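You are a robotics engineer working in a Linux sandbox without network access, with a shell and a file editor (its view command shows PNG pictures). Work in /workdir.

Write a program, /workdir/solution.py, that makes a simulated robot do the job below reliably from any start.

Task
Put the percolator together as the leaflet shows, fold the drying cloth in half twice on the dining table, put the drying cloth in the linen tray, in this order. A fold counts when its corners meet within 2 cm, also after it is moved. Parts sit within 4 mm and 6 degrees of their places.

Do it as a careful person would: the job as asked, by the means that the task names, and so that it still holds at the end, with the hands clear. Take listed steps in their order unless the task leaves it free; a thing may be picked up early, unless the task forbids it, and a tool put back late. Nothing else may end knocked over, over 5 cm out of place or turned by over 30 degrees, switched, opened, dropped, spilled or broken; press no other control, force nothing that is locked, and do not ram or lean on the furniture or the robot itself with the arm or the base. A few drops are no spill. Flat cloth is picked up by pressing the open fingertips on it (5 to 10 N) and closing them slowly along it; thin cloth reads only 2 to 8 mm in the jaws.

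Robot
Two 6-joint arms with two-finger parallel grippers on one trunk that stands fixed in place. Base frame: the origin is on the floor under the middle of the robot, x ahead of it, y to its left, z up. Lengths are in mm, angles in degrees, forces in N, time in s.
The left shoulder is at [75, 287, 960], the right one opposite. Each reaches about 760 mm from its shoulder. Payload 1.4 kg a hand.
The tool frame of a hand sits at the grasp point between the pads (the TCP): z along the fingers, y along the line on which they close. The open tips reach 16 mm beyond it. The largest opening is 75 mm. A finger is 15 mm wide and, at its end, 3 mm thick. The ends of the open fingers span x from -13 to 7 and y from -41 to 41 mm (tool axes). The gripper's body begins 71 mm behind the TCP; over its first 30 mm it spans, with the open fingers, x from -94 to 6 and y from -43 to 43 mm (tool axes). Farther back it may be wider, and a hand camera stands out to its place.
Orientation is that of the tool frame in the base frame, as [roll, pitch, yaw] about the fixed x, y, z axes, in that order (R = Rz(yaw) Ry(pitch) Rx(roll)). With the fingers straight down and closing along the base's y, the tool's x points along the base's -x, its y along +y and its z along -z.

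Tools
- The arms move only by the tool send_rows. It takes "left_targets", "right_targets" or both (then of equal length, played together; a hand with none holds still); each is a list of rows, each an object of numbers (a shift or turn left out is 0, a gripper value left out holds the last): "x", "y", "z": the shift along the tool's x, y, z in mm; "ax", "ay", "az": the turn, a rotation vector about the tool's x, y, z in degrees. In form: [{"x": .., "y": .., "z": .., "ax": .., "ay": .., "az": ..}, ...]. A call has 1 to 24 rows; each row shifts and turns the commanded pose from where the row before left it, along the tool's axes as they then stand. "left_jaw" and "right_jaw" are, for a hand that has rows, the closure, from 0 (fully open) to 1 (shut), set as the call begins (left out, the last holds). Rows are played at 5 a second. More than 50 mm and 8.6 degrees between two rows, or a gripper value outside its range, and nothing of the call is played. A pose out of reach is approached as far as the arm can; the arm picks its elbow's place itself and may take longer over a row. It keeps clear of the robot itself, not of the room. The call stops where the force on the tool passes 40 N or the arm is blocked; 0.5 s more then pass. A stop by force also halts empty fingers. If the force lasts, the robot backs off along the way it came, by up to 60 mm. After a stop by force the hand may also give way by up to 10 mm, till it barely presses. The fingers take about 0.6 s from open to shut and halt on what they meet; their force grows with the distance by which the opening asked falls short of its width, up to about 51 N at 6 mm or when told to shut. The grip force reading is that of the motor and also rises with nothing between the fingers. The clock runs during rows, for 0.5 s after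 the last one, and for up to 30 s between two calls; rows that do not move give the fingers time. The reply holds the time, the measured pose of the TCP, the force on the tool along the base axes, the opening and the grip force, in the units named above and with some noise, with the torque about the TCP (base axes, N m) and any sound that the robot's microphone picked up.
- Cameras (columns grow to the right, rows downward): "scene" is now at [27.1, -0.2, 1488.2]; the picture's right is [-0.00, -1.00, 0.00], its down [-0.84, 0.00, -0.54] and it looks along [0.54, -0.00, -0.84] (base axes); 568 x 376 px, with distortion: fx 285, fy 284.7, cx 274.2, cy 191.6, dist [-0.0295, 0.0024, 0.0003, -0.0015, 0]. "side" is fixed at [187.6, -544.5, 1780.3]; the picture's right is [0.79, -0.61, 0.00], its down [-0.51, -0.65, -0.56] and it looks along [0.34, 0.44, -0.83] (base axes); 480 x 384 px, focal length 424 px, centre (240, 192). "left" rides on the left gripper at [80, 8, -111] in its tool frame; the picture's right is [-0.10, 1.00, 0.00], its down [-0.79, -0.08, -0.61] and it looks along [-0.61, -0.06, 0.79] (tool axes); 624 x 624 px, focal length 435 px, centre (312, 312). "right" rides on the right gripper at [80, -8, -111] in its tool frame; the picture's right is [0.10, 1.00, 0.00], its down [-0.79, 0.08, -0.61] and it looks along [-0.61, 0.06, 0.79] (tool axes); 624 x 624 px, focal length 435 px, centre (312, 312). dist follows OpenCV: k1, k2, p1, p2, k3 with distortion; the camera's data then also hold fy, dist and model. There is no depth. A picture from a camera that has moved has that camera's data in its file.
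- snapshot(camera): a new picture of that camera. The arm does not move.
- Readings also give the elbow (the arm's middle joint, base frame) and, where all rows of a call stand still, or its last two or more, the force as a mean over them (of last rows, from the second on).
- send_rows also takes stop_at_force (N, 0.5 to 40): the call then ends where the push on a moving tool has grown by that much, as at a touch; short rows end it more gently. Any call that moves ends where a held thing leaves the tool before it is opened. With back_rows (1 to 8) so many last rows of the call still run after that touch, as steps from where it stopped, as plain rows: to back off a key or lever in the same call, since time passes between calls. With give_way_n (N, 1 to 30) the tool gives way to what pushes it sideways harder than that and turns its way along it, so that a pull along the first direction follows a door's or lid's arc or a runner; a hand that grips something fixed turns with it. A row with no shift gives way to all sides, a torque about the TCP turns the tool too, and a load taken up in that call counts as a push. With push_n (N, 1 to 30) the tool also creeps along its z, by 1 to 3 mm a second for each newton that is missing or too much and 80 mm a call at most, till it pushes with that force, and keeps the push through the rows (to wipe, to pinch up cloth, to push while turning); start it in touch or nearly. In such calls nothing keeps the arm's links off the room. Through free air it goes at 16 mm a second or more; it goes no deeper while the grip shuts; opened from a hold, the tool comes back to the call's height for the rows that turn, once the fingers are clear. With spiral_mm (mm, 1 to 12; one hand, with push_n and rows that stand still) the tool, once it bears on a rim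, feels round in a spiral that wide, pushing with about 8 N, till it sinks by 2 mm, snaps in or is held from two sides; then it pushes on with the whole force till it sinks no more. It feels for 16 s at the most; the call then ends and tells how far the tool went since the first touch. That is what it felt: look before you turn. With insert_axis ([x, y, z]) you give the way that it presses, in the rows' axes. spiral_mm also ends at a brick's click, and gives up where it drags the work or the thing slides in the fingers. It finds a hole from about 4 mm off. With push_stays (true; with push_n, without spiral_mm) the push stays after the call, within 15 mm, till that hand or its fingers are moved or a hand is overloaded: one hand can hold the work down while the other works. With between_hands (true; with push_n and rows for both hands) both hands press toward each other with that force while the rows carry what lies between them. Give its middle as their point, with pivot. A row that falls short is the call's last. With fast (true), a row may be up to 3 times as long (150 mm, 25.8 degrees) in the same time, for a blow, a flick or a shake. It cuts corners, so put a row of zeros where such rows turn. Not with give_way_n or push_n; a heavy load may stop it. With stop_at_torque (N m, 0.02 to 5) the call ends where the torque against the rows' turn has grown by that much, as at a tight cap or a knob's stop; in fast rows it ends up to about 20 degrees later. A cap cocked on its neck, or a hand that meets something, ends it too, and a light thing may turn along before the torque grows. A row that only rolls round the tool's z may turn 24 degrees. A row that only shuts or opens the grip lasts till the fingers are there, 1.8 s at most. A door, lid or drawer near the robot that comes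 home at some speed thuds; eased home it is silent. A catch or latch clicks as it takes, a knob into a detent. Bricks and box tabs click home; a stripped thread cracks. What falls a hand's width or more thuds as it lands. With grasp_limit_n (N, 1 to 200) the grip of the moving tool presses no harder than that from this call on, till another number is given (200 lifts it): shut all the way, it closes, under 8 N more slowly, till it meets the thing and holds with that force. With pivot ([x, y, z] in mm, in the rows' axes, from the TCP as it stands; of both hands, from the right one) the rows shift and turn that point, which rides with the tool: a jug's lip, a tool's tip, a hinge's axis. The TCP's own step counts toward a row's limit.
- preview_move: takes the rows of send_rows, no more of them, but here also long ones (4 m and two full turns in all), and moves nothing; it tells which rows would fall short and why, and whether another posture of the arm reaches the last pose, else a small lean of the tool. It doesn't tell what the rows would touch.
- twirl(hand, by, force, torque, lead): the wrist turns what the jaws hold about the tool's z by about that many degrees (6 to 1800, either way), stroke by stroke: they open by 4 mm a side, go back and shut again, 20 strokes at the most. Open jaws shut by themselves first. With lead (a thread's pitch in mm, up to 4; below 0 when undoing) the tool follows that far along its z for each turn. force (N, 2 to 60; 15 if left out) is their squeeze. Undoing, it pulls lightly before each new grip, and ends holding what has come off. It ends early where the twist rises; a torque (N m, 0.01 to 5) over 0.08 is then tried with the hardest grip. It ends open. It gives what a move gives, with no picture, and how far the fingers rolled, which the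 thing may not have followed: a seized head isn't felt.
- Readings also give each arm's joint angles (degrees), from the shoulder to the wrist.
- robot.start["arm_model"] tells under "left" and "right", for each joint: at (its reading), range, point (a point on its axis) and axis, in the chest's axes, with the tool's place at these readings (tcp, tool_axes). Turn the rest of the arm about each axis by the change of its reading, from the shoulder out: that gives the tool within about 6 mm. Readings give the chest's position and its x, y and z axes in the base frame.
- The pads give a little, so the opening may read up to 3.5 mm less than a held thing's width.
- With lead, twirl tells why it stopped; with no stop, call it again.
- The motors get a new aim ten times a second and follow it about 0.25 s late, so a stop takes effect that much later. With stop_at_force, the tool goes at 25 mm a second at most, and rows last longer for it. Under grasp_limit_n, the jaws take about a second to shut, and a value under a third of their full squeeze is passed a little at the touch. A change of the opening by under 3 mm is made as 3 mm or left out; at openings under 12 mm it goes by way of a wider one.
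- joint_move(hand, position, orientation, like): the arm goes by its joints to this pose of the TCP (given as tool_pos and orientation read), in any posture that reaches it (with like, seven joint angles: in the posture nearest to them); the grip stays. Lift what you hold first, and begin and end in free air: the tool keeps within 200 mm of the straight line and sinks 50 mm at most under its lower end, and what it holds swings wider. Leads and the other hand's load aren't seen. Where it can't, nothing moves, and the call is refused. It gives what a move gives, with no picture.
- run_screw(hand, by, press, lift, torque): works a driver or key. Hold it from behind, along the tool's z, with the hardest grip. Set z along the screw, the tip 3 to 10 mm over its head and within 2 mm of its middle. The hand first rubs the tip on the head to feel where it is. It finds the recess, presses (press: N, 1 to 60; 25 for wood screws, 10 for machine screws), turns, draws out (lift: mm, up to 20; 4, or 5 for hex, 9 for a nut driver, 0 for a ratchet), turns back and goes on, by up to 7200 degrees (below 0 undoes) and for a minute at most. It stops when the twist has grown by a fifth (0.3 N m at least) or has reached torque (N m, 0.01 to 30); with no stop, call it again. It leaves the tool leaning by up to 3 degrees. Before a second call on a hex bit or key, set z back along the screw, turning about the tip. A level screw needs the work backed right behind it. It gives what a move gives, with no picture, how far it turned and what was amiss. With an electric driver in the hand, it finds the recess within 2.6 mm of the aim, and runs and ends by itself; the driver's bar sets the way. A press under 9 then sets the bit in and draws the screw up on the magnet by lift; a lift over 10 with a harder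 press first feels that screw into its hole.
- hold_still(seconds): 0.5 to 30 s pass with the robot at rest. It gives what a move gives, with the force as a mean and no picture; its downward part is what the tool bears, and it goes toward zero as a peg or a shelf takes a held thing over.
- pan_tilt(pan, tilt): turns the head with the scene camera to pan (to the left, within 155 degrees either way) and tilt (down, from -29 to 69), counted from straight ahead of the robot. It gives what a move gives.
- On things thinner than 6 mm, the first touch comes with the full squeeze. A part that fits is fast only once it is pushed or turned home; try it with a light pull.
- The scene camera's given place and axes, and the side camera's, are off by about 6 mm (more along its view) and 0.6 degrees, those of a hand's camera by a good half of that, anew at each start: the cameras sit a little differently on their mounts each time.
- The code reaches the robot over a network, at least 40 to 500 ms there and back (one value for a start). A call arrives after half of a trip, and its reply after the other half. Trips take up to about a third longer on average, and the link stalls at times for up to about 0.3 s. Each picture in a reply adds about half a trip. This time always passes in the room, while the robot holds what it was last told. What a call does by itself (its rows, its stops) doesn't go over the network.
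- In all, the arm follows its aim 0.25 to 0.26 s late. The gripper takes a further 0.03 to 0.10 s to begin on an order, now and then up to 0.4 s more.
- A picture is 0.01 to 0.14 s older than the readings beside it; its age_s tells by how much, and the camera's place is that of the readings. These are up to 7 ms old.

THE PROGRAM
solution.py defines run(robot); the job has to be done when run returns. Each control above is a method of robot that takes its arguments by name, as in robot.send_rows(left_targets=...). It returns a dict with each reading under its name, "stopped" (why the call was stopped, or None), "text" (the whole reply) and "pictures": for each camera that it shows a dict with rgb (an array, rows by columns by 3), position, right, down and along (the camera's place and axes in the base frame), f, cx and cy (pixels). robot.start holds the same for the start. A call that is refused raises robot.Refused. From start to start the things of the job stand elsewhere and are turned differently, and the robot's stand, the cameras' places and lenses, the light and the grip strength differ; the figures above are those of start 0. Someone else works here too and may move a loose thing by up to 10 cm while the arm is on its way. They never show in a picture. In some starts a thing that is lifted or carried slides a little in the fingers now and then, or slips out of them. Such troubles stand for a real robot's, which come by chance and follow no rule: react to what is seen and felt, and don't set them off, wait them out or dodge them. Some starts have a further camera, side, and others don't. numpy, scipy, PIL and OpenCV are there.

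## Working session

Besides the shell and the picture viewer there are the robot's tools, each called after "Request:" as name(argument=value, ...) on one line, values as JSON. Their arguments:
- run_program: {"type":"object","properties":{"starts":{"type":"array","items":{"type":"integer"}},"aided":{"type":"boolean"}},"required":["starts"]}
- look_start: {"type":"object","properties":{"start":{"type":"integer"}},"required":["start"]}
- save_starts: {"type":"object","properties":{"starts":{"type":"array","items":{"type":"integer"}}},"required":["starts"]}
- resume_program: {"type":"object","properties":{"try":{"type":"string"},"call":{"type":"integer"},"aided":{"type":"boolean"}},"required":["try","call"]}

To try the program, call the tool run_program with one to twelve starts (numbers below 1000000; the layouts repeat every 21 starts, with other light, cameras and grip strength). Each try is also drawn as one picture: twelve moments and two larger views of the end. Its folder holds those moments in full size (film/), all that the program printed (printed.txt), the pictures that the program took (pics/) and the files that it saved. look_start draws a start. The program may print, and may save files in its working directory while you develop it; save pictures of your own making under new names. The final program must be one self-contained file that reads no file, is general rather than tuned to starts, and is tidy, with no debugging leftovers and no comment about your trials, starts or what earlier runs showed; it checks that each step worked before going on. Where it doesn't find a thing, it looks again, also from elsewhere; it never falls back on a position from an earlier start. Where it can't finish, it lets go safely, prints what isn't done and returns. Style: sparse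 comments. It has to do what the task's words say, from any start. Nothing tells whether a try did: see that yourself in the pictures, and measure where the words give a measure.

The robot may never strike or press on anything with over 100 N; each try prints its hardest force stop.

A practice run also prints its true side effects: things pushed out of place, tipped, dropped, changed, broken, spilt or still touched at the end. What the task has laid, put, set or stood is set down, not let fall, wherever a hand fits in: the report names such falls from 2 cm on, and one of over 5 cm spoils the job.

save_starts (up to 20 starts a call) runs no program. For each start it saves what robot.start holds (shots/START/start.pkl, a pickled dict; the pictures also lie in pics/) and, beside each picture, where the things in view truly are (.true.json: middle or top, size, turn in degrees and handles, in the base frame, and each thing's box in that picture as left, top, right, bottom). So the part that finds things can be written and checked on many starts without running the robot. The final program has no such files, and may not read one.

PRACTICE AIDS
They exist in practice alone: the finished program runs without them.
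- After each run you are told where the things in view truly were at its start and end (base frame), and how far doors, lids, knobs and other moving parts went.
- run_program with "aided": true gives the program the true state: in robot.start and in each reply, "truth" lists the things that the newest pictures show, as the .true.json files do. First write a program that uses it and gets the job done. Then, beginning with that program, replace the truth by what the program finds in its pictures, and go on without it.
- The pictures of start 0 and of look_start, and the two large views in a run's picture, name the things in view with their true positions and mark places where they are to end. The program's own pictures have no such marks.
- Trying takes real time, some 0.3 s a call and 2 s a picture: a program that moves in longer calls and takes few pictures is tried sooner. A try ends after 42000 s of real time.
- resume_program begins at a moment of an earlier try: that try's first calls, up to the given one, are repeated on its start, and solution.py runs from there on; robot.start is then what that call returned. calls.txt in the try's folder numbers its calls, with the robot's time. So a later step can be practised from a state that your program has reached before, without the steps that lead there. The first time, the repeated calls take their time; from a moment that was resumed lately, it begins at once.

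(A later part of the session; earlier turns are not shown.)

View /workdir/pics/m.png

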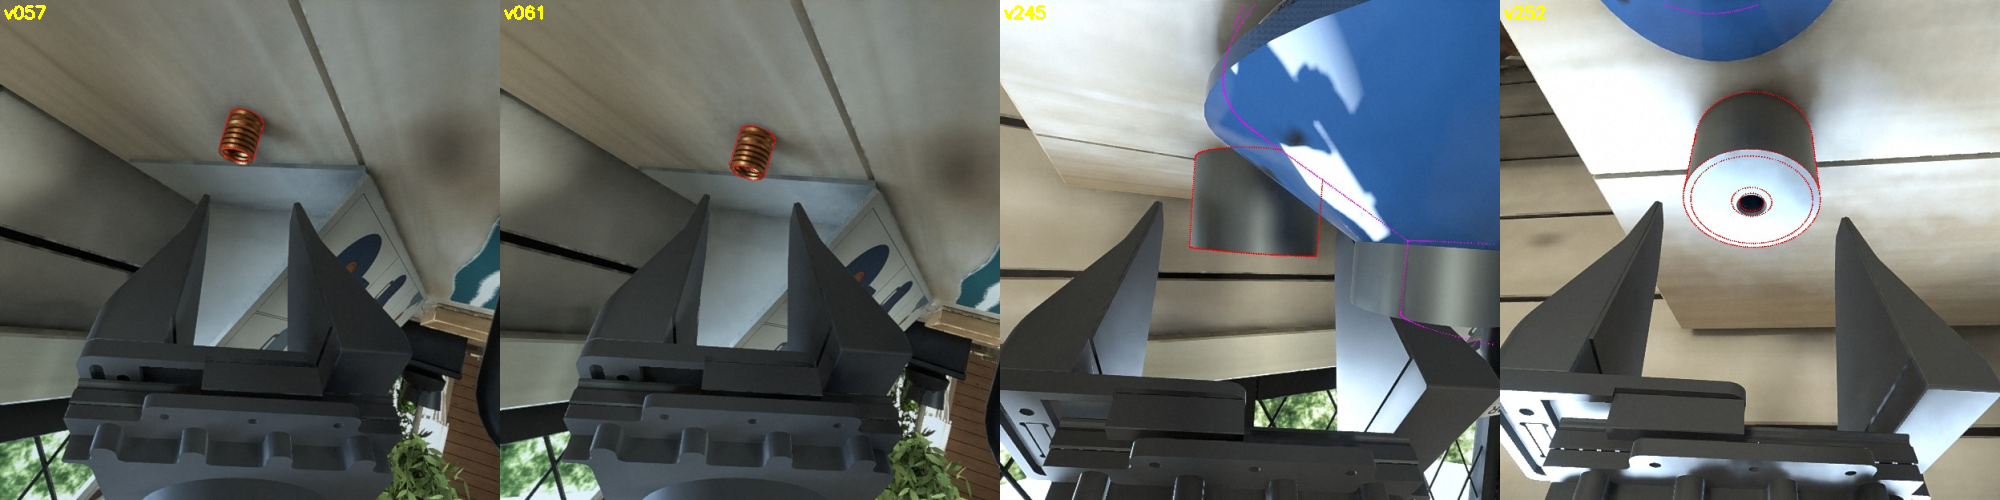

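```bash
cd /workdir && wc -l dev/src/* && cat dev/src/a_core.py
```

```text
   252 dev/src/a_core.py
    77 dev/src/a_debug.py
   597 dev/src/b_vision.py
   112 dev/src/c_room.py
   106 dev/src/d_drive.py
   233 dev/src/e_find.py
   376 dev/src/f_assemble.py
   391 dev/src/g_fold.py
    36 dev/src/y_run.py
  2180 total
"""Put the percolator together, fold the drying cloth twice and lay it in the linen tray."""
import contextlib
import itertools
from collections import namedtuple

import cv2
import numpy as np
from scipy.ndimage import distance_transform_edt
from scipy.spatial.transform import Rotation

TABLE = 750.0
EYE = np.eye(3)
UP = EYE[2]
DEG = np.pi / 180
MATCH = 0.5


class Trouble(Exception):
    """A step has failed."""


def rot(vector):
    return Rotation.from_rotvec(np.reshape(vector, (-1, 3))).as_matrix().reshape(np.shape(vector) + (3,))


def rotvec(matrix):
    return Rotation.from_matrix(np.reshape(matrix, (-1, 3, 3))).as_rotvec().reshape(np.shape(matrix)[:-1])


def norm(v):
    return np.linalg.norm(v, axis=-1)


def unit(v):
    return v / (norm(v)[..., None] + 1e-12)


def skew(v):
    return np.cross(EYE, v)


def heading(v):
    return np.arctan2(v[..., 1], v[..., 0]) / DEG


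def level(yaw):
    return np.stack([np.cos(yaw * DEG), np.sin(yaw * DEG), 0.0 * yaw], -1)


def grid(*axes):
    return np.stack(np.meshgrid(*axes, indexing="ij"), -1).astype(float)


def polyline(corners, step):
    corners = np.array(corners, float)
    return np.vstack([np.linspace(a, b, int(norm(b - a) / step) + 2) for a, b in zip(corners, corners[1:])])


def facing(yaw, pitch, spin=0.0):
    """Tool axes with the fingers leaning out from straight down by pitch, toward yaw."""
    turns = [rot(np.multiply.outer(angle, axis) * DEG) for angle, axis in ((yaw, UP), (180.0 - pitch, EYE[1]), (spin, UP))]
    return turns[0] @ turns[1] @ turns[2]


def twists(point, axes):
    """Twists (v, w) of shifts along, and of turns about, three axes through a point."""
    return np.block([[axes, skew(point) @ axes], [np.zeros((3, 3)), axes]])


class Belief:
    """One Gaussian over all that is uncertain: arm errors, camera errors and the places of things."""

    def __init__(self):
        self.mean, self.cov, self.index = np.zeros(0), np.zeros((0, 0)), {}

    def __getitem__(self, name):
        return self.mean[self.index[name]]

    def reset(self, name, mean, spread):
        if name not in self.index:
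            self.index[name] = slice(len(self.mean), len(self.mean) + len(spread))
            self.mean, self.cov = np.pad(self.mean, (0, len(spread))), np.pad(self.cov, (0, len(spread)))
        i = self.index[name]
        self.mean[i] = mean
        self.cov[i, :] = self.cov[:, i] = 0
        self.cov[i, i] = np.diag(np.square(spread))

    def loosen(self, names, spread):
        """Allow for a change that these blocks have all made alike."""
        change = sum(self.place(name, np.diag(spread)) for name in names)
        self.cov = self.cov + change.T @ change

    def place(self, name, block):
        """Widen the derivatives by one block to derivatives by the whole state."""
        whole = np.zeros((len(block), len(self.mean)))
        whole[:, self.index[name]] = block
        return whole

    def save(self):
        return self.mean.copy(), self.cov.copy()

    def restore(self, saved):
        self.mean, self.cov = saved[0].copy(), saved[1].copy()

    def update(self, prior, rows, misses):
        """One Gauss-Newton step from the prior; rows and misses are in standard deviations."""
        mean, cov = prior
        basis, rows = np.linalg.qr(rows)
        misses = basis.T @ misses + rows @ (self.mean - mean)
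        gain = np.linalg.solve(rows @ cov @ rows.T + np.eye(len(rows)), rows @ cov).T
        keep = np.eye(len(mean)) - gain @ rows
        self.mean, self.cov = mean + gain @ misses, keep @ cov @ keep.T + gain @ gain.T


class Arm:
    """Kinematics of one arm, and where its tool truly is."""

    JOINTS = [0, 1, 3, 4, 5, 6]
    MASSES = np.triu(np.tile([1.2, 1.0, 0.4, 0.4, 0.7], (5, 1)))
    ERRORS = np.r_[np.array([0.9, 0.3, 0.35, 4.0, 2.4, 2.2]) * DEG,      # zero points
                   np.array([0.05, 0.04, 0.27, 0.9, 0.5]) * DEG,         # sag per N m
                   np.full(5, 0.15 * DEG),                               # backlash
                   20, 6, 3.5, 0.4 * DEG, 0.6 * DEG,                     # place of the base
                   0.8, 0.8, 0.8,                                        # link lengths
                   4, 4, 4,                                              # drift as the elbow straightens
                   1.2, 1.2, 1.2, np.full(3, 0.3 * DEG)]                 # seat of the hand
    SOFTNESS = np.array([0.7, 0.72, 0.75, 4.8, 4.3, 4.5]) * DEG           # give per N m
    PLAY = np.r_[np.array([0.09, 0.015, 0.025, 0.04, 0.07, 0.04]) * DEG, 0.2, 0.2, 0.2]

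    def __init__(self, side, start, belief):
        self.side, self.belief = side, belief
        self.mirror = 1 if side == "right" else -1
        model, chest = start["arm_model"][side], np.array(start["chest position"])
        self.zero = np.array(model["at"])[self.JOINTS] * DEG
        self.limits = (np.array(model["range"])[self.JOINTS] + [[3, -3], [3, -3], [12, -3], [3, -3], [4, -4], [4, -4]]).T * DEG
        self.points = np.array(model["point"])[self.JOINTS] + chest
        self.axes = unit(np.array(model["axis"])[self.JOINTS])
        self.skews = [skew(axis) for axis in self.axes]
        self.tcp = np.array(model["tcp"]) + chest
        self.tcp_axes = rot(rotvec(np.array(model["tool_axes"]).T))
        self.base = self.points[0]
        self.read(start)
        p, R = picture_pose(start["pictures"][side])
        self.mount = (p - self.p) @ self.R, self.R.T @ R
        self.aim, self.load = (self.p, self.R), None
        belief.reset(side, 0, self.ERRORS)
        belief.reset(side + " play", 0, self.PLAY)
        belief.reset(side + " mount", 0, [4, 3.5, 4.5] + [0.35 * DEG] * 3)
        # Over the middle of the table, the readings are off by degrees but only by a few millimetres.
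        for offset in ([330, 0, 830], [440, 110, 830], [440, -110, 830]):
            chain, (basis, _) = self.errors(self.solve(self.base * [1, 1, 0] + offset, facing(0, 5))[0])
            belief.update(belief.save(), belief.place(side, (basis[:, :3] + np.cross(basis[:, 3:], chain[0])).T / 4), np.zeros(3))
        self.first_doubt = belief.cov[belief.index[side], belief.index[side]].copy()

    def doubt(self):
        """Trust what has been learned about this arm a little less."""
        block = self.belief.index[self.side]
        self.belief.cov[block, block] += 0.1 * self.first_doubt

    def read(self, reply):
        self.p = np.array(reply[self.side + "_tool_pos"])
        self.R = Rotation.from_euler("xyz", reply[self.side + "_orientation"], degrees=True).as_matrix()
        self.q = np.array(reply[self.side + "_joint angles"])[self.JOINTS] * DEG
        self.width = reply[self.side + "_gripper_width"]
        self.force = np.array(reply[self.side + "_ft_force"])
        self.basis = self.errors(self.q)[1]

    def chain(self, q):
        """Tool place, tool axes, joint axes and joint points for a batch of joint angles."""
        R, shift, axes, points = np.broadcast_to(EYE, q.shape[:-1] + (3, 3)), 0, [], []
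        for i, K in enumerate(self.skews):
            axes.append(R @ self.axes[i])
            points.append(R @ self.points[i] + shift)
            angle = (q[..., i] - self.zero[i])[..., None, None]
            R = R @ (EYE + np.sin(angle) * K + (1 - np.cos(angle)) * (K @ K))
            shift = points[-1] - R @ self.points[i]
        return R @ self.tcp + shift, R @ self.tcp_axes, np.stack(axes, -2), np.stack(points, -2)

    def errors(self, q):
        """The chain at these joint angles, and the tool's twists per unit of each arm error and of play."""
        p, R, axes, points = chain = self.chain(q)
        joints = np.concatenate([np.cross(points, axes), axes], -1)
        centres = np.concatenate([(points[..., 1:3, :] + points[..., 2:4, :]) / 2, points[..., 4:, :],
                                  (p + R @ [-40, 0, -90])[..., None, :]], -2)
        levers = self.MASSES @ centres - self.MASSES.sum(1)[:, None] * points[..., 1:, :]
        torque = -0.00981 * np.cross(axes[..., 1:, :], levers)[..., 2:]
        links = unit(np.diff(points[..., 1:5, :], axis=-2)) @ np.eye(3, 6)
        base = np.broadcast_to(twists(self.base, EYE).T, joints.shape)
        drift = np.eye(3, 6) * np.maximum(1.5 - q[..., 2, None, None] / (60 * DEG), 0) ** 3
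        loaded, tool = joints[..., 1:, :], R.swapaxes(-1, -2)
        seat = [tool @ np.eye(3, 6), np.concatenate([np.cross(p[..., None, :], tool), tool], -1)]
        return chain, (np.concatenate([joints, loaded * torque, loaded * np.tanh(torque / 0.05), base[..., :5, :], links, drift, *seat], -2),
                       np.concatenate([joints, base[..., :3, :]], -2))

    def corrected(self, p, R, basis):
        twist = self.belief[self.side] @ basis[0] + self.belief[self.side + " play"] @ basis[1]
        return p + twist[..., :3] + np.cross(twist[..., 3:], p), rot(twist[..., 3:]) @ R

    def pose(self):
        return self.corrected(self.p, self.R, self.basis)

    def tip(self):
        p, R = self.pose()
        return p + 16 * R[:, 2]

    def twist(self):
        return self.belief.place(self.side, self.basis[0].T) + self.belief.place(self.side + " play", self.basis[1].T)

    def true_chain(self, q):
        chain, basis = self.errors(q)
        return self.corrected(*chain[:2], basis) + chain[2:]

    def solve(self, p, R, lever=200.0, chain=None):
        """Joint angles for a batch of true poses, and by how much they miss; a short lever lets the tool lean."""
        p, R = np.broadcast_arrays(np.asarray(p, float)[..., None], R)
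        p = p[..., 0]
        q = np.zeros(p.shape[:-1] + (6,)) + np.array([0, 30, 90, 45, 90, 0]) * DEG
        q[..., 0] = heading(p - 150 * R[..., 2] - self.base) * DEG * self.axes[0, 2]
        for k in range(24):
            p0, R0, axes, points = (chain or self.true_chain)(q) if k > 5 else self.chain(q)
            miss = np.concatenate([p - p0, lever * rotvec(R @ R0.swapaxes(-1, -2))], -1)[..., None]
            if k > 5 and np.abs(miss).max() < 0.03:
                break
            J = np.concatenate([np.cross(axes, p0[..., None, :] - points), lever * axes], -1)
            pull = (J @ miss)[..., 0]
            J = J * ~((q <= self.limits[0]) & (pull < 0) | (q >= self.limits[1]) & (pull > 0))[..., None]
            step = np.linalg.solve(J @ J.swapaxes(-1, -2) + 100 * np.eye(6), J @ miss)[..., 0]
            q = np.clip(q + step / np.maximum(1, np.abs(step).max(-1, keepdims=True) / 0.35), *self.limits)
        return q, norm(miss[..., 0])

    def stance(self, tip, R, chain=None):
        """The pose nearest to these tool axes in which the fingertips reach this place."""
        for _ in range(2):
            R = (chain or self.true_chain)(self.solve(tip - 16 * R[..., 2], R, 25, chain)[0])[1]
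        return tip - 16 * R[..., 2], R

    def lead(self, force):
        """The shift and turn of the command that make the fingertips press with this force where they are."""
        p, R, axes, points = self.chain(self.q)
        led_p, led_R = self.chain(self.q + self.SOFTNESS * (np.cross(axes, self.tip() - points) @ force) / 1000)[:2]
        return led_p - p, led_R @ R.T

    def reading_for(self, p, R):
        """What the readings say when the tool is truly at these poses."""
        chain, basis = self.errors(self.solve(p, R)[0])
        true_p, true_R = self.corrected(*chain[:2], basis)
        return p + chain[0] - true_p, chain[1] @ true_R.swapaxes(-1, -2) @ R


def picture_pose(picture):
    axes = np.array([picture["right"], picture["down"], picture["along"]], float).T
    return np.array(picture["position"], float), rot(rotvec(axes))
```

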